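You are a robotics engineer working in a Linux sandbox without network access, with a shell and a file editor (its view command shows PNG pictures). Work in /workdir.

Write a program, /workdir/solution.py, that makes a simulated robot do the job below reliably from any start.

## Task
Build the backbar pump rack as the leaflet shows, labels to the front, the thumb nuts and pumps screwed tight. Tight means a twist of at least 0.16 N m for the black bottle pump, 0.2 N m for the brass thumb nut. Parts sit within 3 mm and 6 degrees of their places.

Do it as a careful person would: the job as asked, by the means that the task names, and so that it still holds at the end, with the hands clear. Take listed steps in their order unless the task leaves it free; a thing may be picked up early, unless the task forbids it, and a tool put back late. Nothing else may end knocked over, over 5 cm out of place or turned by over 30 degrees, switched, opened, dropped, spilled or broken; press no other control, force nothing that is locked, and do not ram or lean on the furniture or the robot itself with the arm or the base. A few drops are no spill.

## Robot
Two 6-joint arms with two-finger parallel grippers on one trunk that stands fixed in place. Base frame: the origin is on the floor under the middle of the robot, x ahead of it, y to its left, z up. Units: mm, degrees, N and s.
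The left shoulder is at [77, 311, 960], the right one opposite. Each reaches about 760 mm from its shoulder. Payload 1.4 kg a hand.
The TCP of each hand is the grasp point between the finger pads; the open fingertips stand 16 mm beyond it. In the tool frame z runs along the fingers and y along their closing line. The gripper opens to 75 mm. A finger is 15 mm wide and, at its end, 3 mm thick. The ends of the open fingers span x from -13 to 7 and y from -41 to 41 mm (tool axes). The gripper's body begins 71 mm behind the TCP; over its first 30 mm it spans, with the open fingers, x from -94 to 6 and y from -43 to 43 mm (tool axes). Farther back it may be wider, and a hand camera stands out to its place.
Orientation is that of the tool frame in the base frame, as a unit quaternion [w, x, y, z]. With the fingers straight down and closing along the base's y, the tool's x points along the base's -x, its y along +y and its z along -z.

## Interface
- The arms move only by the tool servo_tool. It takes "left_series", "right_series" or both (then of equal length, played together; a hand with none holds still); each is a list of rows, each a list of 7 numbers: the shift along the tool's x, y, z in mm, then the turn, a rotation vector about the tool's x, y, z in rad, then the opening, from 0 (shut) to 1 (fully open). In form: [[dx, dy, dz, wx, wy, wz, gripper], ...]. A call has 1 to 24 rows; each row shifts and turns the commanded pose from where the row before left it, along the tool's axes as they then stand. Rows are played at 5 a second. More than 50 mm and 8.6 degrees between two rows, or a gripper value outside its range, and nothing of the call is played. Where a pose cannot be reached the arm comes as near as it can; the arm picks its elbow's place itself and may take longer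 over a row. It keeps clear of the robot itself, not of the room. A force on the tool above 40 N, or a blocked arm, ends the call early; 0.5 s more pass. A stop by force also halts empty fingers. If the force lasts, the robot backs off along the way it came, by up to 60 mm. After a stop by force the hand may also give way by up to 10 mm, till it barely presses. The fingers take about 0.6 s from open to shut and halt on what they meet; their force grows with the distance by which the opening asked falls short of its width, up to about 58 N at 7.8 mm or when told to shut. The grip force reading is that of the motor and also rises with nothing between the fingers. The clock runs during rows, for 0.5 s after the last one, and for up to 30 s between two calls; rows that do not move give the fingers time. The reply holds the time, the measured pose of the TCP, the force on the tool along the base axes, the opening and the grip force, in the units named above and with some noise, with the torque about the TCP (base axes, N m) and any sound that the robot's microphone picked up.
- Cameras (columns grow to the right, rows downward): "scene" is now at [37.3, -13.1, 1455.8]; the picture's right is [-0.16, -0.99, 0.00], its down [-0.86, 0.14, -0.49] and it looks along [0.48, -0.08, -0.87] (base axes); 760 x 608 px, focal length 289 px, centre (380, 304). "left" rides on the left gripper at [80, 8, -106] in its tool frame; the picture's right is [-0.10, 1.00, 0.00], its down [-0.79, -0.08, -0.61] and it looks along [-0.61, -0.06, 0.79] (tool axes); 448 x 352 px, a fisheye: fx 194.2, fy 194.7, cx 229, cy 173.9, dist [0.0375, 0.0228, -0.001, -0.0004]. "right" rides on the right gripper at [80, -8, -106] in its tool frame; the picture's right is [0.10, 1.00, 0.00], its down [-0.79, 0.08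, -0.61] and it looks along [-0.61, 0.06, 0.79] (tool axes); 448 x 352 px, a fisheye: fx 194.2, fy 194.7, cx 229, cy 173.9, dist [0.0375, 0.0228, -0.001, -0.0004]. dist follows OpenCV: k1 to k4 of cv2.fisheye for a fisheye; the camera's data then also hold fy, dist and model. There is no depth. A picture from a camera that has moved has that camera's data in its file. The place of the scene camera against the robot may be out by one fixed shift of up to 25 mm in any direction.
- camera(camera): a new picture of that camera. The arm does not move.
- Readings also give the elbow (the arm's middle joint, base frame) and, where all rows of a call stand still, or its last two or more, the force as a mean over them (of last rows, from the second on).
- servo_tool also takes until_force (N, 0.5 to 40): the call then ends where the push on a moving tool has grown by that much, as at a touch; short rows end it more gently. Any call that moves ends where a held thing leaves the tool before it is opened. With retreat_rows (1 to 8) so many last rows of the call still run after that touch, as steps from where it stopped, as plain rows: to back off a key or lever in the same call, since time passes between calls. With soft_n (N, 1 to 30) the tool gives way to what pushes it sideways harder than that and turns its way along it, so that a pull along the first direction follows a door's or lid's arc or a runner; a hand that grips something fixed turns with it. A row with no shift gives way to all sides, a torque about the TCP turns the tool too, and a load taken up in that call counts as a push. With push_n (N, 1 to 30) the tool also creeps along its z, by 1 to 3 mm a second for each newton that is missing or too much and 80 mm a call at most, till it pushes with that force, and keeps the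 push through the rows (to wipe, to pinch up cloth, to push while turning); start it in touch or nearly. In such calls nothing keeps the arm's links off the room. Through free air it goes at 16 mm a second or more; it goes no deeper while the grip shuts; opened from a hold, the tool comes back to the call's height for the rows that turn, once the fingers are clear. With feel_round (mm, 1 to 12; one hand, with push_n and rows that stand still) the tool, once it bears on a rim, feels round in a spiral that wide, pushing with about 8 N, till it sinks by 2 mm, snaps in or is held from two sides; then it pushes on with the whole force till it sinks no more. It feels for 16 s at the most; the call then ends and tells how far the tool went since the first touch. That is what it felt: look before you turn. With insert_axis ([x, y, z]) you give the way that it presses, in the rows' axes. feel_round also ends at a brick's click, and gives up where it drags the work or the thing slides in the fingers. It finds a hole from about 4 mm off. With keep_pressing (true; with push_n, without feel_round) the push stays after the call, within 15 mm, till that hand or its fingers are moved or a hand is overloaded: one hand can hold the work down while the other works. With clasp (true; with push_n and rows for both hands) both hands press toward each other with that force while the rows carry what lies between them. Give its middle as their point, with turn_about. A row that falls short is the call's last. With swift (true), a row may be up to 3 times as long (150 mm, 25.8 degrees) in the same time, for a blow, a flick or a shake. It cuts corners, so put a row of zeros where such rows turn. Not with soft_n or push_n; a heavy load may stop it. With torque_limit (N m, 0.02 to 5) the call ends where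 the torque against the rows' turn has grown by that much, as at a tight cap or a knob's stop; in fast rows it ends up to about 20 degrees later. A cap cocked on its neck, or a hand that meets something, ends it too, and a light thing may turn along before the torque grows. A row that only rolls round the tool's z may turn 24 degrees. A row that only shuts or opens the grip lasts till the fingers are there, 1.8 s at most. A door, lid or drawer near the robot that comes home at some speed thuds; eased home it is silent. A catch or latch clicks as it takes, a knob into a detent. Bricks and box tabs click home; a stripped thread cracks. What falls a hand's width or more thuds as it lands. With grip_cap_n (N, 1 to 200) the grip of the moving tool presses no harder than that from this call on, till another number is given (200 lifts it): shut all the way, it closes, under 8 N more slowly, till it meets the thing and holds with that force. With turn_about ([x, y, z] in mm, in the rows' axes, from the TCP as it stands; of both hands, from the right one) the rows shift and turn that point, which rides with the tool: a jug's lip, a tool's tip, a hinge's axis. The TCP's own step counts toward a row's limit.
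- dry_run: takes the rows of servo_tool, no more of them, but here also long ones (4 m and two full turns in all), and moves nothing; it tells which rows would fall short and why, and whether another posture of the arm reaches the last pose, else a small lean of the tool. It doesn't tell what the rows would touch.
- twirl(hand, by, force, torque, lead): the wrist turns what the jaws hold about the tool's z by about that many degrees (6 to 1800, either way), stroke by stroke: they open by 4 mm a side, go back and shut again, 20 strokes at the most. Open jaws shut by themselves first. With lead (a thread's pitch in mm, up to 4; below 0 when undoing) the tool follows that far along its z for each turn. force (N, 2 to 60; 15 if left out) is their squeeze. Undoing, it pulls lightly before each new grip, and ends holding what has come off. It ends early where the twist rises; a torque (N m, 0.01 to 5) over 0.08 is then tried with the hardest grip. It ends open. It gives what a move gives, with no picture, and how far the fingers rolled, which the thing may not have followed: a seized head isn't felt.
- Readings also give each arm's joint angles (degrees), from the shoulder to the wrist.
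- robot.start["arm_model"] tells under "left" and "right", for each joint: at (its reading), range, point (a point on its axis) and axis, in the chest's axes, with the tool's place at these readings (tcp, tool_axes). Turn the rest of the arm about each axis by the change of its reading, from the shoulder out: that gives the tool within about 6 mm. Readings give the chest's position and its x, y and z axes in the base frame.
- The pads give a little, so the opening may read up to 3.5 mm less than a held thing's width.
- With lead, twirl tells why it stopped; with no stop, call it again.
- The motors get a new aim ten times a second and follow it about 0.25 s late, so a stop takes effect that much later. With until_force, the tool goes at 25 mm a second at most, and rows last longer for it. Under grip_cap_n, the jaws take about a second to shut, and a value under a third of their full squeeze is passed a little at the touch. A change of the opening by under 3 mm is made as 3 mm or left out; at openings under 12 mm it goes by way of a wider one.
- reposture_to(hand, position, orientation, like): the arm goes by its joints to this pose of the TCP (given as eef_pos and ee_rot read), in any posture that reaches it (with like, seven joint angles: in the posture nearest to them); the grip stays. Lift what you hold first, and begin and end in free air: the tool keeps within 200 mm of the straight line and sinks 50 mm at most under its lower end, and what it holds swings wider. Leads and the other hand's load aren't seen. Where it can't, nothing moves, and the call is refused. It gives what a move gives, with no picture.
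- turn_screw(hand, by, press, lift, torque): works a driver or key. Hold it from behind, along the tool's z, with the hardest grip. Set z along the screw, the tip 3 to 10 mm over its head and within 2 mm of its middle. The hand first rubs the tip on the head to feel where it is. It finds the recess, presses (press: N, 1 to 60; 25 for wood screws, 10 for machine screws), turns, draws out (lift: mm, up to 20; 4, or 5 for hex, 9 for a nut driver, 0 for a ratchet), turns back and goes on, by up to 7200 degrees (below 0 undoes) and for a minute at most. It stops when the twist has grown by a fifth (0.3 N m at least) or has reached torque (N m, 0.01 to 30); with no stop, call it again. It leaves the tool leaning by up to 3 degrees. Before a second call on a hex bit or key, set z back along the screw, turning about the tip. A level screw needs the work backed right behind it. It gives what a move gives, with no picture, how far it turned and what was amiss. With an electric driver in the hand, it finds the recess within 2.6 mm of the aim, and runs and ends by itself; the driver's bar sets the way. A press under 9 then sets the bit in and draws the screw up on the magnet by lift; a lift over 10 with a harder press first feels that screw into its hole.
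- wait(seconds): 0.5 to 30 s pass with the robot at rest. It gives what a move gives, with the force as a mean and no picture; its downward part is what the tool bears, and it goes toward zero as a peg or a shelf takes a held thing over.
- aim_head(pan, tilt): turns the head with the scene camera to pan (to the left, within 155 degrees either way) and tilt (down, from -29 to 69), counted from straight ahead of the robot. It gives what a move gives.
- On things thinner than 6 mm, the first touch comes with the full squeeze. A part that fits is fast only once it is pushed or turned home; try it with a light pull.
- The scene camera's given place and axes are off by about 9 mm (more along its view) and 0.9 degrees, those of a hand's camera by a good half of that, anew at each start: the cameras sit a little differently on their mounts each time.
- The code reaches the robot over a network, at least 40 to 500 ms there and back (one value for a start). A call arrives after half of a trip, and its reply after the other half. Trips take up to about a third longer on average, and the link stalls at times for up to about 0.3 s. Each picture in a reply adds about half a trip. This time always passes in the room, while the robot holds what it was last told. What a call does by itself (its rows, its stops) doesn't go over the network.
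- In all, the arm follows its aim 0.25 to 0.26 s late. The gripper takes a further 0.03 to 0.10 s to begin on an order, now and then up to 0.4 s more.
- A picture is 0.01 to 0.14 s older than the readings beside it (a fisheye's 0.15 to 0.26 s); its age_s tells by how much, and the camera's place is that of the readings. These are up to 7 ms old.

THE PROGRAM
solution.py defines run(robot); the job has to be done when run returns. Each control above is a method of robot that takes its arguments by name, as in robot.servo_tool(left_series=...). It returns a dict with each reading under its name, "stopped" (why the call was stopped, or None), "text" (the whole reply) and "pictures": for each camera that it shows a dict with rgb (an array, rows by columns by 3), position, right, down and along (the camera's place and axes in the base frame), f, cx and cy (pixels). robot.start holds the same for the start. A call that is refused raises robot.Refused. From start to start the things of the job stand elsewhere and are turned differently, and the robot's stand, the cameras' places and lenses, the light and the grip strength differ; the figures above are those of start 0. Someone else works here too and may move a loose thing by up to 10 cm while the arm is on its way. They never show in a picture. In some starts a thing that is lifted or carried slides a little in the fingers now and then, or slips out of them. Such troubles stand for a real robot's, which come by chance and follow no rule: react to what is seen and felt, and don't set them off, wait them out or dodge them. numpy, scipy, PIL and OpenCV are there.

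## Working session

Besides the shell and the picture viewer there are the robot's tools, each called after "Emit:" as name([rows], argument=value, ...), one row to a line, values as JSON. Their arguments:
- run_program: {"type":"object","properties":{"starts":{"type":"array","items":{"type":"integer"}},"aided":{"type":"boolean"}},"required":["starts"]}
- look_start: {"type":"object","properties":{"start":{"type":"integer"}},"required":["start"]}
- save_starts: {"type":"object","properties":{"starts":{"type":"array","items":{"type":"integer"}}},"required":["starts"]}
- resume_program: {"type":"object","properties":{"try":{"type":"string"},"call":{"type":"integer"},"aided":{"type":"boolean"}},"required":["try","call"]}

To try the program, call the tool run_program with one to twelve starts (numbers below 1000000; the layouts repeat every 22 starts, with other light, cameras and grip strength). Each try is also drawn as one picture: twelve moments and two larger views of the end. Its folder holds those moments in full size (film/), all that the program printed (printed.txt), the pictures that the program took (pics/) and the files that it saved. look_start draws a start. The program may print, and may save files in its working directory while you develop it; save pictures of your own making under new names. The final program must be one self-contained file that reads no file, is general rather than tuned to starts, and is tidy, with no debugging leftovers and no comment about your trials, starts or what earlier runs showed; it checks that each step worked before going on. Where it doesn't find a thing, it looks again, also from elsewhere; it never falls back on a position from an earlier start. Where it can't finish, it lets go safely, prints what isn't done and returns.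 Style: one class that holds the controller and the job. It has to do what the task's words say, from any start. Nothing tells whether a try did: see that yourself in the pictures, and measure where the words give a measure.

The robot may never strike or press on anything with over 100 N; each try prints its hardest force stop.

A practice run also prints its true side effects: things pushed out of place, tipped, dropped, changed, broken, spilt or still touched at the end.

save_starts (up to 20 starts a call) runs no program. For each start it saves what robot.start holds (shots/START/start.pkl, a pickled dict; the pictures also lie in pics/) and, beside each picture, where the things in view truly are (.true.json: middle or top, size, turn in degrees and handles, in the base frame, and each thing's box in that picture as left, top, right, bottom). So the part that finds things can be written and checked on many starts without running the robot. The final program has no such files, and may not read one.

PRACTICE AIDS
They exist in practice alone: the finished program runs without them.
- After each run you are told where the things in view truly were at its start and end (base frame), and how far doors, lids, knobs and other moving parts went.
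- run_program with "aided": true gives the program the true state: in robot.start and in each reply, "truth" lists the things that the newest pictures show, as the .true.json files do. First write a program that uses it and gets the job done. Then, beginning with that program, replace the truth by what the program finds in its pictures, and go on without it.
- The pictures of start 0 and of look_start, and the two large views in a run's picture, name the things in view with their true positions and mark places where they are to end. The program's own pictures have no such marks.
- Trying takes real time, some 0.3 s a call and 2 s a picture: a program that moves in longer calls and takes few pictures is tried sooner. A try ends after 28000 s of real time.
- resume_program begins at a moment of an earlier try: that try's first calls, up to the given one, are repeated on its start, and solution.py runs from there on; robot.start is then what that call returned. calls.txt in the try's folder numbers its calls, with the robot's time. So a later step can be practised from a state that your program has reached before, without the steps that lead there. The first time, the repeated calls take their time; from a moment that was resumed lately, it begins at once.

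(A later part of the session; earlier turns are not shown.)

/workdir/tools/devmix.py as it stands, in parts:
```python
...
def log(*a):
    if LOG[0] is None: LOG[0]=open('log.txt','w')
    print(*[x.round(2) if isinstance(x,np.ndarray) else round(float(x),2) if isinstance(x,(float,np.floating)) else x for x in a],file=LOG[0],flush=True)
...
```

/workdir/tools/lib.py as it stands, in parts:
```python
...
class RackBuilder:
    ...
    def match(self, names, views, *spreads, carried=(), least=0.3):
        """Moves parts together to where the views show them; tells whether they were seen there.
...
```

View /workdir/v/a.png

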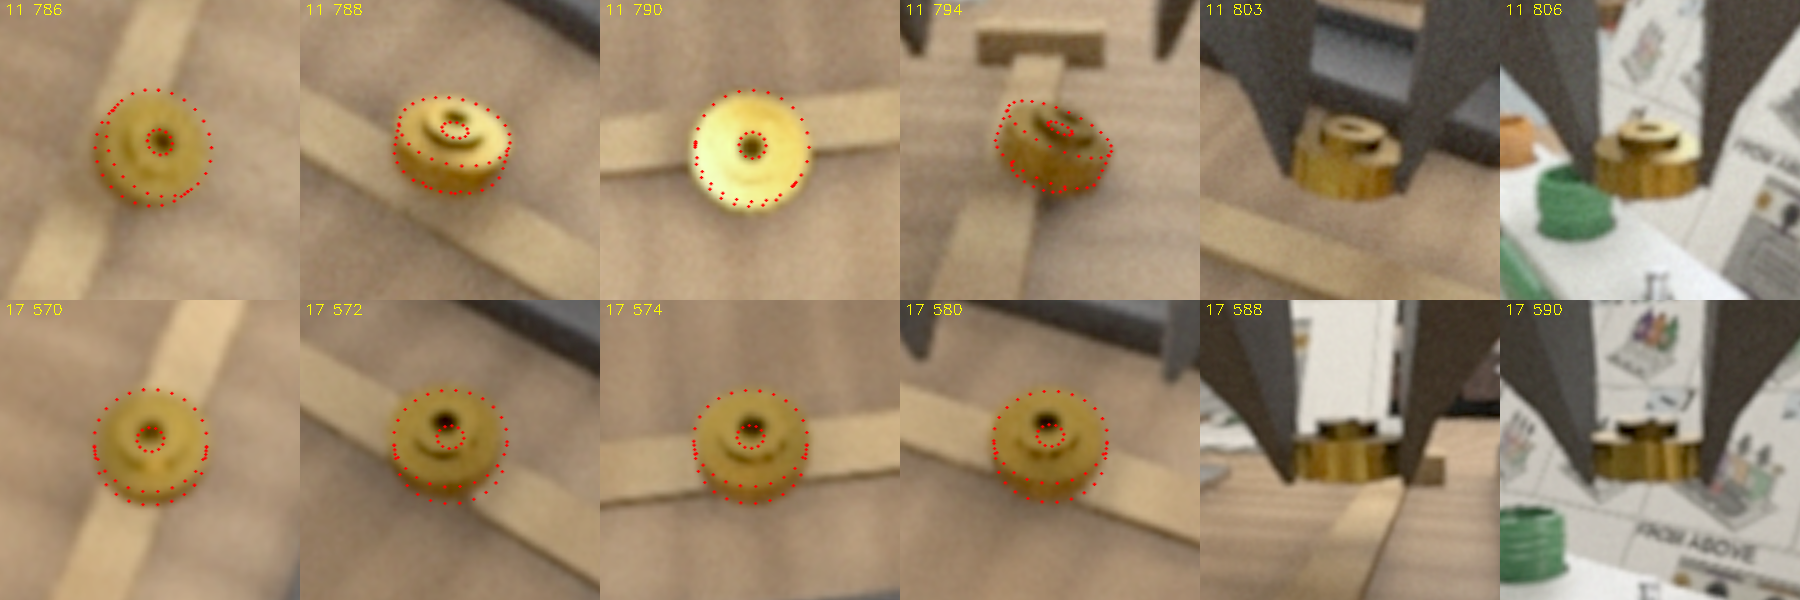

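```bash
cd /workdir; cat > tools/n6.py <<'E'
import glob,re,numpy as np,collections
T=collections.defaultdict(list)
for f in sorted(glob.glob('/workdir/runs/03[89]_*/log.txt')+glob.glob('/workdir/runs/04*/log.txt')):
    L=open(f).read().split('\n')
    for i,l in enumerate(L):
        m=re.match(r'INSPECT (.*) (True|False) at \[(.*?)\] base \[(.*?)\] lean (\d+) <(-?\d+) (-?\d+) (\d+) y(-?\d+) t(\d+)',l)
        if not m: continue
        p=[x for x in L[i-3:i] if 'identified' in x][-1].split('[')[0].split()
        d=np.linalg.norm(np.array(m[4].split(),float)-np.array(m.groups()[5:8],float))
        kind=[k for k in('bottle','keeper','nut','pump','pan','grate','tag') if k in m[1]][0]
        T[kind].append((d<28,m[2]=='True',float(p[-2]),float(p[-1]),f.split('/')[3].replace('start',''),p[0],int(m[5]),int(m[10])))
for k,R in T.items():
    print(k,'true:',' '.join('%.2f/%.2f%s'%(r[2],r[3],'' if r[1] else '(REJ %s:%s)'%r[4:6]) for r in sorted(R,key=lambda r:r[2]) if r[0])[:700])
    print('   false:',' '.join('%.2f/%.2f%s'%(r[2],r[3],'(ACC %s:%s)'%r[4:6] if r[1] else '') for r in sorted(R,key=lambda r:r[2]) if not r[0]))
    print('   lean wrong:',[(r[4],r[5],r[6],r[7]) for r in R if r[0] and r[1] and abs(r[6]-r[7])>12 and not(k=='keeper' and abs(180-r[6]-r[7])<12)])
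E
python3 tools/n6.py
```

```text
bottle true: 0.46/0.53 0.46/0.44 0.46/0.59 0.47/0.43 0.48/0.52 0.52/0.44 0.52/0.52 0.53/0.44 0.53/0.48 0.54/0.54 0.54/0.50 0.54/0.52 0.55/0.48 0.56/0.44 0.56/0.46 0.56/0.49 0.57/0.44 0.57/0.54 0.57/0.57 0.59/0.65 0.60/0.53 0.61/0.52 0.61/0.45 0.61/0.48 0.62/0.54 0.62/0.47 0.62/0.46 0.62/0.51 0.63/0.52 0.63/0.57 0.63/0.46 0.64/0.54 0.64/0.54 0.65/0.48 0.65/0.53 0.65/0.53 0.65/0.58 0.68/0.47 0.69/0.53 0.69/0.43 0.72/0.61 0.72/0.56
   false: 
   lean wrong: []
tag true: 0.46/0.23 0.46/0.13 0.50/0.30 0.53/0.57 0.55/0.20 0.57/0.45 0.57/0.51 0.58/0.58 0.58/0.59 0.62/0.58 0.62/0.38 0.64/0.29 0.65/0.22 0.65/0.56 0.65/0.50 0.65/0.58 0.66/0.27 0.66/0.64 0.66/0.43 0.66/0.41 0.66/0.48 0.66/0.44 0.66/0.56 0.67/0.32 0.67/0.33 0.67/0.57 0.68/0.28 0.68/0.26 0.69/0.22 0.69/0.56 0.69/0.18 0.70/0.36 0.70/0.51 0.70/0.53 0.71/0.35 0.71/0.50 0.71/0.66 0.72/0.50 0.72/0.40 0.72/0.31 0.73/0.56 0.73/0.54 0.73/0.44 0.74/0.47 0.75/0.56 0.75/0.29 0.75/0.50 0.76/0.42 0.76/0.52 0.77/0.38 0.78/0.53 0.78/0.41 0.78/0.39 0.78/0.33 0.79/0.48 0.79/0.50 0.79/0.49 0.80/0.34 0.80/0.50 0.85/0.57 0.85/0.51 0.87/0.27 0.88/0.37
   false: 
   lean wrong: [('039_4', '947', 14, 164)]
keeper true: 0.82/0.05 0.82/0.40 0.82/0.13 0.87/0.04 0.87/0.43 0.88/0.05 0.89/0.03 0.90/0.39 0.91/0.37
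   false: 0.24/0.34 0.27/0.29 0.47/0.15(ACC 039_6:207)
   lean wrong: []
nut true: 0.43/0.59 0.48/0.58 0.50/0.63 0.52/0.52 0.53/0.68 0.53/0.55 0.53/0.72 0.54/0.64 0.54/0.51 0.57/0.64 0.57/0.68 0.57/0.62 0.57/0.65 0.58/0.72 0.59/0.62 0.60/0.56 0.61/0.70 0.61/0.63 0.63/0.68 0.64/0.69 0.64/0.42 0.64/0.59 0.67/0.73 0.69/0.72 0.69/0.72 0.69/-0.12 0.71/0.62 0.72/0.75 0.73/0.61 0.73/0.69 0.73/0.70 0.74/0.70 0.76/0.63 0.78/0.57 0.78/0.67 0.81/0.69 0.81/0.63 0.84/0.74 0.84/0.64
   false: 0.13/-0.38 0.21/-0.41 0.21/-0.38 0.22/-0.33 0.22/-0.32 0.23/-0.36 0.24/-0.34 0.29/-0.36 0.31/-0.37 0.33/-0.35 0.47/0.23(ACC 039_4:308)
   lean wrong: [('038_2', '625', 0, 180), ('039_11', '790', 22, 158), ('039_17', '574', 0, 180)]
pump true: 0.39/0.39(REJ 039_19:515) 0.45/0.49 0.45/0.46 0.46/0.76 0.46/0.51 0.46/0.50 0.47/0.46 0.47/0.42 0.48/0.50 0.49/0.42 0.50/0.49 0.51/0.50 0.52/0.33 0.52/0.76 0.53/0.55 0.54/0.50 0.54/0.84 0.55/0.49 0.55/0.76 0.56/0.50 0.56/0.44 0.57/0.30 0.58/0.71 0.58/0.63 0.58/0.66 0.59/0.88 0.59/0.75 0.59/0.80 0.59/0.67 0.60/0.77 0.61/0.87 0.61/0.58 0.61/0.85 0.62/0.64 0.62/0.74 0.62/0.86 0.63/0.87 0.63/0.72 0.63/0.70 0.64/0.73 0.64/0.81 0.65/0.45 0.67/0.75 0.68/0.48 0.68/0.74 0.69/0.87 0.70/0.84 0.70/0.47 0.75/0.48
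   false: 0.40/0.47
   lean wrong: []
pan true: 0.73/0.39 0.75/0.26 0.79/0.45
   false: 0.48/0.28(ACC 038_3:485)
   lean wrong: []
grate true: 0.42/0.41 0.68/0.50 0.76/0.01
   false: 0.27/0.44 0.30/0.15 0.40/0.40(ACC 039_15:563) 0.43/0.38(ACC 039_15:638) 0.53/0.20(ACC 038_7:798)
   lean wrong: [('039_15', '377', 50, 133)]
```

```bash
cd /workdir && ls && wc -l src/* && cat build.sh
```

```text
__pycache__
build.sh
mk.sh
old
pics
runs
shots
solution.py
src
start0
tools
v
   190 src/10_geometry.py
   160 src/20_camera.py
   257 src/30_shapes.py
   205 src/40_fitting.py
   142 src/42_fallen.py
   156 src/45_grips.py
   375 src/50_control.py
   127 src/60_survey.py
   470 src/70_handling.py
    99 src/72_relays.py
   118 src/75_recovery.py
   131 src/80_job.py
  2430 total
#!/bin/bash
# build.sh            -> final solution.py ;  build.sh exp.py -> dev version with job(d)
cd /workdir
if [ $# -eq 0 ]; then cat src/*.py > solution.py; else cat src/*.py tools/devmix.py "$@" > solution.py; fi
cat src/*.py > tools/lib.py
python3 -m py_compile solution.py
```

```bash
cd /workdir && cat src/10_geometry* src/20_camera* src/30_shapes*
```

```text
"""Builds the backbar pump rack with two soft arms.

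The arms are calibrated from their own cameras, every part is located by fitting
its shape to the pictures, and every step is looked at again before the next.
Lengths are in mm and angles in degrees.
"""
import collections
import contextlib
import copy
import functools
import itertools

import cv2
import numpy as np
from scipy import ndimage, sparse
from scipy.spatial import ConvexHull
from scipy.spatial.transform import Rotation

# ------------------------------------------------------------------ poses

X, Y, Z = np.eye(3)


def unit(v):
    v = np.asarray(v, float)
    return v / (np.linalg.norm(v, axis=-1, keepdims=True) + 1e-12)


def wrap(angle, period=360):
    return (angle + period / 2) % period - period / 2


def grid(*axes):
    return np.array(list(itertools.product(*map(np.atleast_1d, axes))), float)


def shift(x=0.0, y=0.0, z=0.0):
    x, y, z = np.broadcast_arrays(x, y, z)
    pose = np.tile(np.eye(4), x.shape + (1, 1))
    pose[..., 0, 3], pose[..., 1, 3], pose[..., 2, 3] = x, y, z
    return pose


def turn(axis, angle):
    """Pose turned about the axis 0, 1 or 2; angle may be an array."""
    angle = np.radians(angle)
    pose = np.tile(np.eye(4), np.shape(angle) + (1, 1))
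    i, j = (axis + 1) % 3, (axis + 2) % 3
    pose[..., i, i] = pose[..., j, j] = np.cos(angle)
    pose[..., j, i], pose[..., i, j] = np.sin(angle), -np.sin(angle)
    return pose


def flat_pose(x, y, z, yaw=0.0):
    return shift(x, y, z) @ turn(2, yaw)


def inverse(pose):
    return np.linalg.inv(pose)


def apply(pose, points):
    return np.asarray(points, float) @ np.swapaxes(pose[..., :3, :3], -1, -2) + (
        pose[..., None, :3, 3] if np.ndim(points) > 1 else pose[..., :3, 3])


def from_twist(twist):
    pose = shift(*twist[:3])
    pose[:3, :3] = Rotation.from_rotvec(twist[3:], degrees=True).as_matrix()
    return pose


def to_twist(pose):
    return np.r_[pose[:3, 3], Rotation.from_matrix(pose[:3, :3]).as_rotvec(degrees=True)]


def yaw_of(pose):
    return np.degrees(np.arctan2(pose[1, 0], pose[0, 0]))


def lean_of(pose):
    return np.degrees(np.arccos(np.clip(pose[2, 2], -1, 1)))


def upright(pose):
    return pose[..., 2, 2] > 0.9


def between(start, end, step, swing):
    """Poses along the straight way from start to end, without start."""
    twist = to_twist(inverse(start) @ end)
    count = int(np.ceil(max(np.linalg.norm(twist[:3]) / step, np.linalg.norm(twist[3:]) / swing, 1e-6)))
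    return np.array([start @ from_twist(twist * (i + 1) / count) for i in range(count)])


def pointing(azimuth, tilt):
    """Tool with a level closing line, its fingers tilted from straight down toward azimuth."""
    return turn(2, azimuth) @ turn(1, 180 - np.asarray(tilt, float))


# ------------------------------------------------------------------ arms

SIDE = {"left": 1, "right": -1}
JOINT_MIN = np.array([-148.0, -88, 2, -88, 2, -118])
JOINT_MAX = np.array([66.0, 118, 175, 88, 178, 118])  # the first keeps the arm off the robot's chest
UPPER_ARM, FOREARM, WRIST, FLANGE = 264.0, (245.0, 60.0), 74.0, (166.3, -44.0)
FRICTION = np.array([(-0.27, -1.0, -0.75, -0.5, -0.5, -0.4),  # how far a joint trails its command, going back
                     (0.27, 0.78, 0.3, 0.55, 0.5, 0.42)])  # and forth
SCATTER = np.array([0.08, 0.14, 0.3, 0.17, 0.13, 0.13])  # how far from its aim it comes to rest
RUN_UP = np.array([0.4, 0.9, 0.9, 0.9, 0.9, 0.9])  # the way that it needs to end one move like another
OPEN = 75.0
BACKLASH = np.array([0.13, 0.06, 0.03, 0.03, 0.08, 0.05])
FLEX = np.array([0.0, 0.045, 0.1, 0.4, 0.5, 0.3])  # degrees per N m
ERROR_SPREAD = np.r_[0.8, 0.4, 0.5, 2, 2, 3.5,  # the joints' zeros
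                     0.6, 0.6, 0.6, 0.35, 0.35, 0.35,  # the camera's seat
                     7, 4, 4, 0.3, 0.6, 0.1]  # the shoulder's seat


def shoulder(hand):
    return np.array([60.0, 300.0 * SIDE[hand], 960.0])


def links(hand, joints):
    """Frames of the six joints and of the tool."""
    side, q = SIDE[hand], np.moveaxis(np.asarray(joints, float), -1, 0)
    steps = (shift(*shoulder(hand)) @ turn(2, -side * q[0]),
             shift(20) @ turn(1, q[1]),
             shift(z=UPPER_ARM) @ turn(1, q[2] - 90),
             shift(FOREARM[0], 0, FOREARM[1]) @ turn(1, q[3]),
             shift(WRIST) @ turn(2, side * (q[4] - 90)),
             turn(0, -side * q[5]),
             shift(FLANGE[0], 0, FLANGE[1]) @ turn(1, 90))
    return list(itertools.accumulate(steps, np.matmul))


def forward(hand, joints):
    return links(hand, joints)[-1]


def solve_arm(hand, pose):
    """Joint angles for tool poses, and what is to spare of reach and joint ranges."""
    side, fore = SIDE[hand], np.hypot(*FOREARM)
    wrist = pose[..., :3, 3] - FLANGE[0] * pose[..., :3, 2] + FLANGE[1] * pose[..., :3, 0] - shoulder(hand)
    azimuth = np.degrees(np.arctan2(wrist[..., 1], wrist[..., 0]))
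    local = turn(2, -azimuth) @ pose
    pitch = wrap(np.degrees(np.arctan2(-local[..., 2, 2], local[..., 0, 2])) - 90) + 90
    yaw = np.degrees(np.arcsin(np.clip(local[..., 1, 2], -1, 1)))
    out = np.hypot(wrist[..., 0], wrist[..., 1]) - 20 - WRIST * np.cos(np.radians(pitch))
    up = wrist[..., 2] + WRIST * np.sin(np.radians(pitch))
    span = np.hypot(out, up)

    def corner(a, b, c):
        return np.degrees(np.arccos(np.clip((a * a + b * b - c * c) / (2 * a * b), -1, 1)))

    lift = np.degrees(np.arctan2(out, up)) - corner(UPPER_ARM, span, fore)
    elbow = 180 - corner(UPPER_ARM, fore, span) + np.degrees(np.arctan2(FOREARM[1], FOREARM[0]))
    rest = turn(2, -yaw) @ turn(1, -pitch) @ local
    roll = -side * np.degrees(np.arctan2(rest[..., 2, 1], rest[..., 1, 1]))
    joints = np.stack([-side * azimuth, lift, elbow, pitch - lift - elbow + 90, 90 + side * yaw, roll], -1)
    in_range = np.minimum(joints - JOINT_MIN, JOINT_MAX - joints).min(-1)
    return joints, np.minimum(UPPER_ARM + fore - span, 2 * in_range)


def jacobian(hand, joints, point):
    """Shift of a point that rides with the tool, and the tool's turn, per degree of each joint."""
    side, frames = SIDE[hand], links(hand, joints)
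    axes = np.array([f[:3, :3] @ a for f, a in zip(frames, (-side * Z, Y, Y, Y, side * Z, -side * X))])
    arms = point - np.array([f[:3, 3] for f in frames[:6]])
    return np.r_[np.radians(np.cross(axes, arms).T), axes.T]


def best_steps(slope, miss):
    """The steps of those joints that, for all their scatter, should leave least of a miss."""
    options = []
    for chosen in itertools.product((0, 1), repeat=6):
        used = slope * chosen
        steps = np.linalg.solve(used.T @ used + 0.03 * np.eye(6), used.T @ miss)
        options.append((miss @ (miss - used @ steps) + np.sum((0.6 * SCATTER * used) ** 2) + 0.02 * sum(chosen), steps))
    return min(options, key=lambda option: option[0])[1]


def sag(hand, joints):
    """How far the links bend under their own weight, joint by joint."""
    frames = links(hand, joints)
    masses = ((1.15, frames[2][:3, 3], 2), (0.9, frames[3][:3, 3], 3), (0.9, apply(frames[6], [-40, 0, -120]), 6))
    torque = sum(-9.81e-3 * kg * np.degrees(jacobian(hand, joints, at)[2]) * (np.arange(6) < carried_by)
                 for kg, at, carried_by in masses)
    return FLEX * torque


# ------------------------------------------------------------------ cameras

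class View:
    """A picture with its lens and the pose of its camera."""

    def __init__(self, picture, hand=None):
        self.rgb, self.hand = np.ascontiguousarray(picture["rgb"], np.uint8), hand
        self.focal = np.array([picture["f"], picture.get("fy", picture["f"])])
        self.centre = np.array([picture["cx"], picture["cy"]])
        self.fisheye = picture.get("dist")
        left, _, right = np.linalg.svd(np.array([picture["right"], picture["down"], picture["along"]], float).T)
        self.pose = shift(*picture["position"])
        self.pose[:3, :3] = left @ right
        self.joints = self.opening = self.mount = None

    @property
    def blind(self):
        """The solids of the camera's own gripper."""
        if self.mount is None:
            return np.zeros((0, 10, 4))
        return Part("gripper", gripper_shape(round(self.opening)), self.pose @ inverse(self.mount)).planes(1.2)

    def tint(self, gains):
        self.rgb = np.rint(self.rgb * gains).clip(0, 255).astype(np.uint8)

    def _stretch(self, angle):
        return 1 + sum(k * angle ** (2 * i + 2) for i, k in enumerate(self.fisheye))

    def lens(self, points):
        """Pixels of points given in the camera's frame."""
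        if self.fisheye is None:
            scale = 1 / np.maximum(points[..., 2], 1e-3)
        else:
            radius = np.hypot(points[..., 0], points[..., 1]) + 1e-9
            angle = np.arctan2(radius, points[..., 2])
            scale = angle * self._stretch(np.minimum(angle, 1.6)) / radius
        return points[..., :2] * scale[..., None] * self.focal + self.centre

    def project(self, points):
        return self.lens((np.asarray(points, float) - self.pose[:3, 3]) @ self.pose[:3, :3])

    def bearings(self, pixels):
        """Unit rays through pixels, in the camera's frame."""
        plane = (np.asarray(pixels, float) - self.centre) / self.focal
        radius = np.linalg.norm(plane, axis=-1, keepdims=True) + 1e-9
        angle = np.arctan(radius)
        if self.fisheye is not None:
            for _ in range(10):
                angle = radius / self._stretch(angle)
        return np.concatenate([plane * np.sin(angle) / radius, np.cos(angle)], -1)

    def on_level(self, pixels, height):
        rays = self.bearings(pixels) @ self.pose[:3, :3].T
        return self.pose[:3, 3] + rays * (height - self.pose[2, 3]) / np.minimum(rays[..., 2:], -1e-3)

    def inside(self, pixels, border=3):
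        height, width = self.rgb.shape[:2]
        ok = np.all((pixels >= border) & (pixels <= [width - 1 - border, height - 1 - border]), -1)
        if self.fisheye is not None:
            ok &= np.linalg.norm(pixels - self.centre, axis=-1) < LENS_CIRCLE - border
        return ok

    def open_sight(self, known=()):
        """1 where the picture shows the room, 0 where it shows known parts, the camera's own gripper or nothing."""
        height, width = self.rgb.shape[:2]
        pixels = np.stack(np.meshgrid(np.arange(2, width, 4), np.arange(2, height, 4)), -1).reshape(-1, 2)
        clear = self.inside(pixels) & ~hidden(apply(self.pose, 500 * self.bearings(pixels)), self.pose[:3, 3], self.blind)
        clear = cv2.resize(clear.reshape(height // 4, -1).astype(np.float32), (width, height), interpolation=cv2.INTER_NEAREST)
        for part in known:
            for points in part.shape.wires:
                local = apply(inverse(self.pose) @ part.pose, points)
                if local[:, 2].min() > 0:
                    cv2.fillConvexPoly(clear, cv2.convexHull(np.rint(self.lens(local).clip(-2000, 2000)).astype(np.int32)), 0)
        return clear


LENS_CIRCLE = 226


def find_features(view, mask):
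    sift = cv2.SIFT_create(1200, contrastThreshold=0.015, enable_precise_upscale=True)
    points, codes = sift.detectAndCompute(cv2.cvtColor(view.rgb, cv2.COLOR_RGB2GRAY), mask.astype(np.uint8))
    if codes is None:
        return np.zeros((0, 2)), np.zeros((0, 128), np.float32)
    pixels = np.array([p.pt for p in points])
    first = np.unique(pixels.round(2), axis=0, return_index=True)[1]
    return pixels[first], np.sqrt(codes[first] / codes[first].sum(1, keepdims=True))


def match_features(first, second):
    """Index pairs of features that are each other's clear best."""
    if min(len(first), len(second)) < 2:
        return np.zeros((0, 2), int)
    gap = np.sqrt(np.maximum(2 - 2 * first @ second.T, 0))
    best, two = gap.argmin(1), np.partition(gap, 1, axis=1)
    clear = (two[:, 0] < 0.78 * two[:, 1]) & (gap.argmin(0)[best] == np.arange(len(best)))
    return np.c_[np.flatnonzero(clear), best[clear]]


def landmarks(views, pixels, matches, tolerance):
    """Chains matches into points in space; gives the points and rows of view, point, pixel."""
    first = np.r_[0, np.cumsum([len(p) for p in pixels])]
    owner = np.repeat(np.arange(len(views)), np.diff(first))
    rays = np.concatenate([v.bearings(p) @ v.pose[:3, :3].T for v, p in zip(views, pixels)])
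    eyes = np.array([v.pose[:3, 3] for v in views])[owner]
    a, b = np.concatenate([m + first[[i, j]] for (i, j), m in matches.items()]).T
    meet = np.abs(np.sum(unit(np.cross(eyes[b] - eyes[a], rays[a])) * rays[b], 1)) < tolerance
    graph = sparse.coo_matrix((np.ones(meet.sum()), (a[meet], b[meet])), (len(rays),) * 2)
    count, chain = sparse.csgraph.connected_components(graph, directed=False)
    across = np.eye(3) - rays[:, :, None] * rays[:, None]
    normal, pull = np.tile(1e-9 * np.eye(3), (count, 1, 1)), np.zeros((count, 3, 1))
    np.add.at(normal, chain, across)
    np.add.at(pull, chain, across @ eyes[:, :, None])
    points = np.linalg.solve(normal, pull)[..., 0]
    depth = np.sum((points[chain] - eyes) * rays, 1)
    miss = np.linalg.norm(np.cross(points[chain] - eyes, rays), axis=1)
    size = np.bincount(chain)
    good = size >= 3
    good &= np.bincount(np.unique(np.c_[chain, owner], axis=0)[:, 0]) == size
    good[chain[(depth < 60) | (depth > 8000) | (miss > 1.2 * tolerance * depth)]] = False
    used = good[chain]
    return points[good], owner[used], (np.cumsum(good) - 1)[chain[used]], np.concatenate(pixels)[used]


def reduce_bundle(views, points, seen_in, seen_point, seen_at):
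    """Normal equations for steps of the cameras, and a function that lets the points follow them."""
    poses = np.array([v.pose for v in views])[seen_in]
    local = np.einsum("nji,nj->ni", poses[:, :3, :3], points[seen_point] - poses[:, :3, 3])
    nudged = local[:, None] + np.r_[np.zeros((1, 3)), 0.01 * np.eye(3)]
    pixels = np.zeros((len(local), 4, 2))
    for i, view in enumerate(views):
        pixels[seen_in == i] = view.lens(nudged[seen_in == i])
    miss = seen_at - pixels[:, 0]
    error = np.linalg.norm(miss, axis=1)
    weight = 1 / (0.35 * np.hypot(1, error / max(0.4, 2 * np.median(error))))
    slope = (pixels[:, 1:] - pixels[:, :1]).transpose(0, 2, 1) / 0.01 * weight[:, None, None]
    miss = (miss * weight[:, None]).ravel()

    def blocks(values, column, columns):
        size = (2 * len(values), values.shape[2] * columns)
        return sparse.bsr_matrix((values, column, np.arange(len(values) + 1)), size).tocsr()

    by_camera = blocks(np.concatenate([-slope, np.radians(np.cross(slope, local[:, None]))], 2), seen_in, len(views))
    slope = slope @ poses[:, :3, :3].transpose(0, 2, 1)
    by_point = blocks(slope, seen_point, len(points))
    own = np.zeros((len(points), 3, 3))
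    np.add.at(own, seen_point, slope.transpose(0, 2, 1) @ slope)
    own += 1e-5 * np.trace(own, axis1=1, axis2=2)[:, None, None] * np.eye(3)
    own = sparse.bsr_matrix((np.linalg.inv(own), np.arange(len(points)), np.arange(len(points) + 1))).tocsr()
    mixed, pull = by_camera.T @ by_point, by_point.T @ miss

    def follow(step):
        move = (own @ (pull - mixed.T @ step)).reshape(-1, 3)
        limit = 0.4 * np.linalg.norm(points - poses[:, :3, 3].mean(0), axis=1, keepdims=True)
        return points + move * np.minimum(1, limit / (np.linalg.norm(move, axis=1, keepdims=True) + 1e-9))

    normal = (by_camera.T @ by_camera - mixed @ own @ mixed.T).toarray()
    return normal, by_camera.T @ miss - mixed @ (own @ pull), follow, np.median(error)


# ------------------------------------------------------------------ shapes

PRINTED = -1e-6  # in place of a radius: the edge of something printed on its first face


class Shape:
    """Convex solids for hiding and bumping, and samples along the edges for fitting.

    A sample is a point, its edge's direction, the two faces that meet there and the edge's radius.
    """

    def __init__(self, colour=None):
        self.colour, self.samples, self.wires = colour, np.zeros((0, 13)), []
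        self.trim = None  # a piece of another colour
        self.printed = None  # points on the print on its front and back, plain points beside them, and how much paler the print is at least
        self.solids, self.bounds, self.skin = np.zeros((0, 10, 4)), np.zeros((0, 2, 3)), np.zeros((0, 3))

    @staticmethod
    def count(length):
        return int(np.ceil(1.3 * np.sqrt(length)))

    def solid(self, corners):
        corners = np.array(corners, float)
        planes = np.unique(ConvexHull(corners).equations.round(4) * [1, 1, 1, -1] + 0.0, axis=0)
        self.solids = np.r_[self.solids, np.resize(planes, (1, 10, 4))]
        self.bounds = np.r_[self.bounds, [[corners.min(0), corners.max(0)]]]
        touches = np.abs(corners @ planes[:, :3].T - planes[:, 3]) < 0.1
        lines = [np.linspace(corners[a], corners[b], 2 + int(np.linalg.norm(corners[a] - corners[b]) / 8))[1:-1]
                 for a, b in np.argwhere(np.triu(touches.astype(int) @ touches.T, 1) >= 2)]
        self.wires.append(np.concatenate([corners] + lines))
        self.skin = np.concatenate(self.wires)
        return self

    def block(self, *spans):
        return self.solid(list(itertools.product(*spans)))

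    def prism(self, x, y, zs, radius):
        ring = apply(turn(2, np.arange(8) * 45.0 + 22.5), 1.04 * radius * X)
        return self.solid(np.r_[ring + [x, y, zs[0]], ring + [x, y, zs[1]]])

    def edge(self, points, direction, face, other, radius=0.0):
        columns = np.broadcast_arrays(points, direction, face, other)
        self.samples = np.r_[self.samples, np.c_[np.hstack(columns), np.full(len(points), radius)]]
        return self

    def line(self, start, end, face, other, radius=0.0):
        start, end = np.asarray(start, float), np.asarray(end, float)
        count = self.count(np.linalg.norm(end - start))
        points = start + (np.arange(count)[:, None] + 0.5) / count * (end - start)
        return self.edge(points, unit(end - start), face, other, radius)

    def outline(self, *spans, radius=0.0, corner=0.0, sense=1, axes=(0, 1, 2), ends=(0, 1)):
        """Edges of a box; radius rounds them all, corner the upright ones; sense -1 makes it a recess."""
        spans = np.array(spans, float)
        for axis in axes:
            i, j = (axis + 1) % 3, (axis + 2) % 3
            rounding, short = (max(radius, corner), radius) if axis == 2 else (radius, max(radius, corner))
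            for a, b in itertools.product((0, 1), repeat=2):
                if axis == 2 or (a if i == 2 else b) in ends:
                    faces = np.eye(3)[[i, j]] * [[2 * a - 1], [2 * b - 1]]
                    middle = spans[[i, j], [a, b]] @ np.abs(faces) - rounding * faces.sum(0)
                    start, end = middle + np.outer(spans[axis] + [short, -short], np.eye(3)[axis])
                    self.line(start, end, *(faces * [sense, sense, 1]), rounding)
        return self

    def box(self, *spans, **rounding):
        return self.block(*spans).outline(*spans, **rounding)

    def recess(self, xs, ys, top):
        return self.outline(xs, ys, (top, top), sense=-1, axes=(0, 1), ends=(1,))

    def rim(self, x, y, z, radius, face=1, sense=1):
        out = apply(turn(2, np.linspace(0, 360, 2 * self.count(6 * radius), endpoint=False)), X)
        return self.edge([x, y, z] + radius * out, np.cross(Z, out), face * Z, sense * out)

    def rod(self, x, y, zs, radius, rims=(0, 1)):
        for way in (1, -1):
            self.line(*[[x, y, z] for z in zs[::way]], 0 * Z, 0 * Z, radius)
        for end in rims:
            self.rim(x, y, zs[end], radius, 2 * end - 1)
        return self.prism(x, y, zs, radius)


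class Part:
    """A thing with a shape and a pose."""

    def __init__(self, name, shape, pose):
        self.name, self.shape, self.pose = name, shape, pose

    def planes(self, grown=0.0):
        planes = self.shape.solids.copy()
        planes[..., :3] = planes[..., :3] @ self.pose[:3, :3].T
        planes[..., 3] += planes[..., :3] @ self.pose[:3, 3] + grown
        return planes


def about(middle, size):
    return middle - size / 2, middle + size / 2


# The parts' frames lie under their middles, with the axes of the rack when they are in place:
# x to the back, y to the left, z up.
COLOURS = ("purple", "orange", "green")
PITCH, POST_Y = 72.0, 123.0
POCKET_X, PAN_X, SLOT_X = 42.3, -23.0, -66.3
BASE_TOP, BLOCK_TOP, RAIL_TOP, POST_TOP, STUD_TOP = 6.9, 28.2, 18.8, 108.1, 122.0
NECK_TOP, PLATE, TUBE, COLLAR_SEAT = 122.6, 4.6, 96.0, 109.4
STAND_TOP, STAND_PITCH, REST_TOP, HOLDER_FLOOR = 103.0, 75.0, 14.0, 5.0
LEAFLET_LEAN, TABLE_SKIN = 30.0, 4.2


def rack_shape():
    shape = Shape("grey").box((-75, 75), (-135, 135), (0, BASE_TOP))
    shape.box(about(POCKET_X, 60.4), about(0, 208.2), (BASE_TOP, BLOCK_TOP))
    shape.box(about(SLOT_X + 0.2, 16.2), about(0, 207.8), (BASE_TOP, RAIL_TOP))
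    for y in (-PITCH, 0, PITCH):
        shape.recess(about(POCKET_X, 49.5), about(y, 49.5), BLOCK_TOP)
        shape.recess(about(SLOT_X, 6.4), about(y, 51.3), RAIL_TOP)
    for side in (-1, 1):
        shape.rod(POCKET_X, side * POST_Y, (BASE_TOP, POST_TOP), 7, rims=(1,))
        shape.rod(POCKET_X, side * POST_Y, (POST_TOP, STUD_TOP), 2.3, rims=(1,))
        for x, y in ((28.6, 85), (-28.6, 85), (0, 104.1)):
            shape.prism(PAN_X + x, side * y, (BASE_TOP, 15.7), 2.5)
    return shape


def bottle_shape(colour):
    shape = Shape(colour).box(about(0, 46.4), about(0, 46.4), (0, 96.9), radius=3.5)
    for side in (-1, 1):
        corners = [(side * 23.4, y, z) for y, z in ((-18, 33.5), (18, 33.5), (18, 83.8), (-18, 83.8))]
        for start, end, inward in zip(corners, corners[1:] + corners[:1], (Z, -Y, -Z, Y)):
            shape.line(start, end, side * X, inward, PRINTED)
    shape.printed = grid(-23.2, (-15, -5, 5, 15), (38, 44, 79)), grid(-23.2, (-15, -5, 5, 15), (14, 20, 26)), 0.26
    return shape.rod(0, 0, (99.3, NECK_TOP), 11.3, rims=(1,)).rim(0, 0, NECK_TOP, 9.6, sense=-1)


def tag_shape(colour):
    shape = Shape(colour).box(about(0, 4.6), about(0, 49.6), (0, 36))
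    shape.printed = *(grid(-2.3, np.arange(-18, 19, 1.5), zs) for zs in ((23, 24.5, 26), (16.3, 32.5, 33))), -0.12
    return shape


def keeper_shape():
    shape = Shape("grey").box(about(0, 40), about(0, 270), (0, PLATE))
    for y, radius in ((-POST_Y, 3.4), (-PITCH, 13.2), (0, 13.2), (PITCH, 13.2), (POST_Y, 3.4)):
        shape.rim(0, y, PLATE, radius, sense=-1)
    return shape


def nut_shape():
    shape = Shape("brass").rod(0, 0, (5, 13), 12.9).rod(0, 0, (0, 5), 7, rims=(0,))
    return shape.rim(0, 0, 13, 3.05, sense=-1).rim(0, 0, 0, 3.05, face=-1, sense=-1)


def pump_shape():
    shape = Shape("black").rod(0, 0, (0, 17.8), 16).rod(0, 0, (19.5, 24.2), 9, rims=(1,))
    shape.rod(0, 0, (24.2, 33.4), 4.5, rims=()).rod(0, 0, (33.4, 42), 11.3)
    shape.trim = Shape("white").rod(0, 0, (-TUBE, -24), 2.3, rims=()).rod(0, 0, (-10, 0), 6.1, rims=())
    return shape.box((-27.7, -11), about(0, 7.6), (35.3, 41.6), radius=1).prism(0, 0, (-TUBE, 0), 2)


def pan_shape():
    shape = Shape("black").outline(about(0, 48.6), about(0, 199), (0, 15.6), radius=1, corner=3)
    for side in (-1, 1):
        shape.block(about(side * 23, 2.6), about(0, 199), (0, 15.6))
        shape.block(about(0, 48.6), about(side * 98.2, 2.6), (0, 15.6))
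    return shape.block(about(0, 46), about(0, 196), (0, 2))


def grate_shape():
    shape = Shape("grey").outline(about(0, 39.8), about(0, 187.6), (10.1, 10.1), axes=(0, 1), ends=(1,))
    return shape.block(about(0, 39.8), about(0, 187.6), (0, 10.1)).rod(0, 0, (10.1, 24.7), 6.2)


def stand_shape():
    shape = Shape("wood").box(about(0, 226), about(0, 46), (STAND_TOP - 5, STAND_TOP))
    for side in (-1, 1):
        shape.block(about(side * 109, 8), about(0, 46), (0, STAND_TOP - 5))
    return shape.block(about(0, 226), about(0, 46), (0, 6))


def leaflet_shape():
    shape, tip = Shape("white").outline((0, 0), about(0, 421), (3, 306), axes=(1, 2)), turn(1, LEAFLET_LEAN)
    shape.samples[:, :12] = (shape.samples[:, :12].reshape(-1, 3) @ tip[:3, :3].T).reshape(-1, 12)
    return shape.solid([(x, y, z) for x, z in ((0, 0), (153, 265), (160, 265), (160, 0)) for y in (-210, 210)])


SHAPES = {"rack": rack_shape(), "keeper": keeper_shape(), "pump": pump_shape(), "pan": pan_shape(),
          "grate": grate_shape(), "stand": stand_shape(), "leaflet": leaflet_shape(),
          "nut": nut_shape(),
          "holder": Shape("wood").box(about(0, 32), about(0, 224), (0, 16)),
          "deck": Shape().block((-95, 153), about(0, 886), (825, 862)),
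          "rest": Shape("wood").block((-23, 23), (-107, -93), (0, REST_TOP)).block((-23, 23), (93, 107), (0, REST_TOP)),
          **{f"{colour} bottle": bottle_shape(colour) for colour in COLOURS},
          **{f"{colour} tag": tag_shape(colour) for colour in COLOURS}}
TABLE = Part("table", Shape().block((-260, 380), about(0, 900), (-40, TABLE_SKIN)), np.eye(4))


@functools.lru_cache(maxsize=200)
def gripper_shape(opening, margin=0.0):
    """Fingers, body, wrist and camera in the tool's frame; all but the fingers are grown by margin."""
    shape = Shape("black")
    sections = ((16, -4, 7, 2.5), (-12, -26, 7.5, 7), (-68, -78, 8, 29))  # z, least and most x, thickness
    for side in (-1, 1):
        for pair in (sections[:2], sections[1:]):
            shape.solid([(x, side * (opening / 2 + y), z) for z, *xs, thick in pair for x in xs for y in (0, thick)])
    grown = np.array([-margin, margin])
    shape.block((-90, -55), (-46, 46), (-66, -56))
    shape.block(*(np.array([(-94, 6), (-46, 46), (-100, -65)]) + grown))
    shape.block(*(np.array([(-75, -13), (-31, 31), (-220, -100)]) + grown))
    if margin:
        shape.block(*(np.array([(-13, 78), (-14, 14), (-130, -116)]) + grown))
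        cube = list(itertools.product(*(np.array([(-12, 12), (-20, 20), (-12, 12)]) + grown)))
        shape.solid(apply(shift(87, 0, -116) @ turn(1, -37.6), cube))
    return shape


def finger_outline():
    """The silhouette of the open fingers and the wrist, as the hand's own camera sees it."""
    shape = Shape("black")
    outer = np.array([(7.15, 39.6, 14), (7.35, 44.2, -12.75), (8, 58.8, -49.7)])
    inner = np.array([(-4.85, 37.1, 13), (-16.5, 37.3, 0.95), (-51.6, 39.35, -40)])
    for side in (-1, 1):
        for corners, facing in ((outer, side), (inner, -side)):
            for start, end in zip(corners, corners[1:]):
                shape.line(start * [1, side, 1], end * [1, side, 1], X, facing * Y)
        shape.line((7.15, side * 37.5, 13.8), (7.15, side * 38.5, 13.8), X, Z)
        shape.line(*[(-43.1, 0, z) for z in (-95, -125)[::side]], 0 * Z, 0 * Z, 28.2)
    return shape


def depth_in(points, planes):
    """The least distance of points from solids; it is negative inside one."""
    if not len(points) or not len(planes):
        return np.inf
    flat = planes.transpose(1, 0, 2).reshape(-1, 4).astype(np.float32)
    return float((flat[:, :3] @ points.T.astype(np.float32) - flat[:, 3:]).reshape(10, -1).max(0).min())


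def clearance(moving, poses, obstacles, enough=25.0, floor=True):
    """For each pose of the tool, the gap between parts that ride with it and the table or the obstacles."""
    skin = np.concatenate([apply(p.pose, p.shape.skin) for p in moving])
    planes = np.concatenate([p.planes() for p in moving])
    others = np.concatenate([apply(p.pose, p.shape.skin) for p in obstacles])
    solids = np.concatenate([p.planes() for p in obstacles])
    middle = np.concatenate([apply(p.pose, p.shape.bounds.mean(1)) for p in obstacles])
    half = np.concatenate([np.ptp(p.shape.bounds, axis=1) / 2 @ np.abs(p.pose[:3, :3]).T for p in obstacles]) + enough
    low, high, gaps = skin.min(0) - enough, skin.max(0) + enough, []
    for pose in poses:
        points, local = apply(pose, skin), apply(inverse(pose), others)
        near = np.all((middle + half > points.min(0)) & (middle - half < points.max(0)), 1)
        top = (middle + half)[near, 2].max(initial=0)
        gaps.append(min(enough, points[:, 2].min() if floor else enough, depth_in(points[points[:, 2] < top], solids[near]),
                        depth_in(local[np.all((local > low) & (local < high), 1)], planes)))
    return np.array(gaps)
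```

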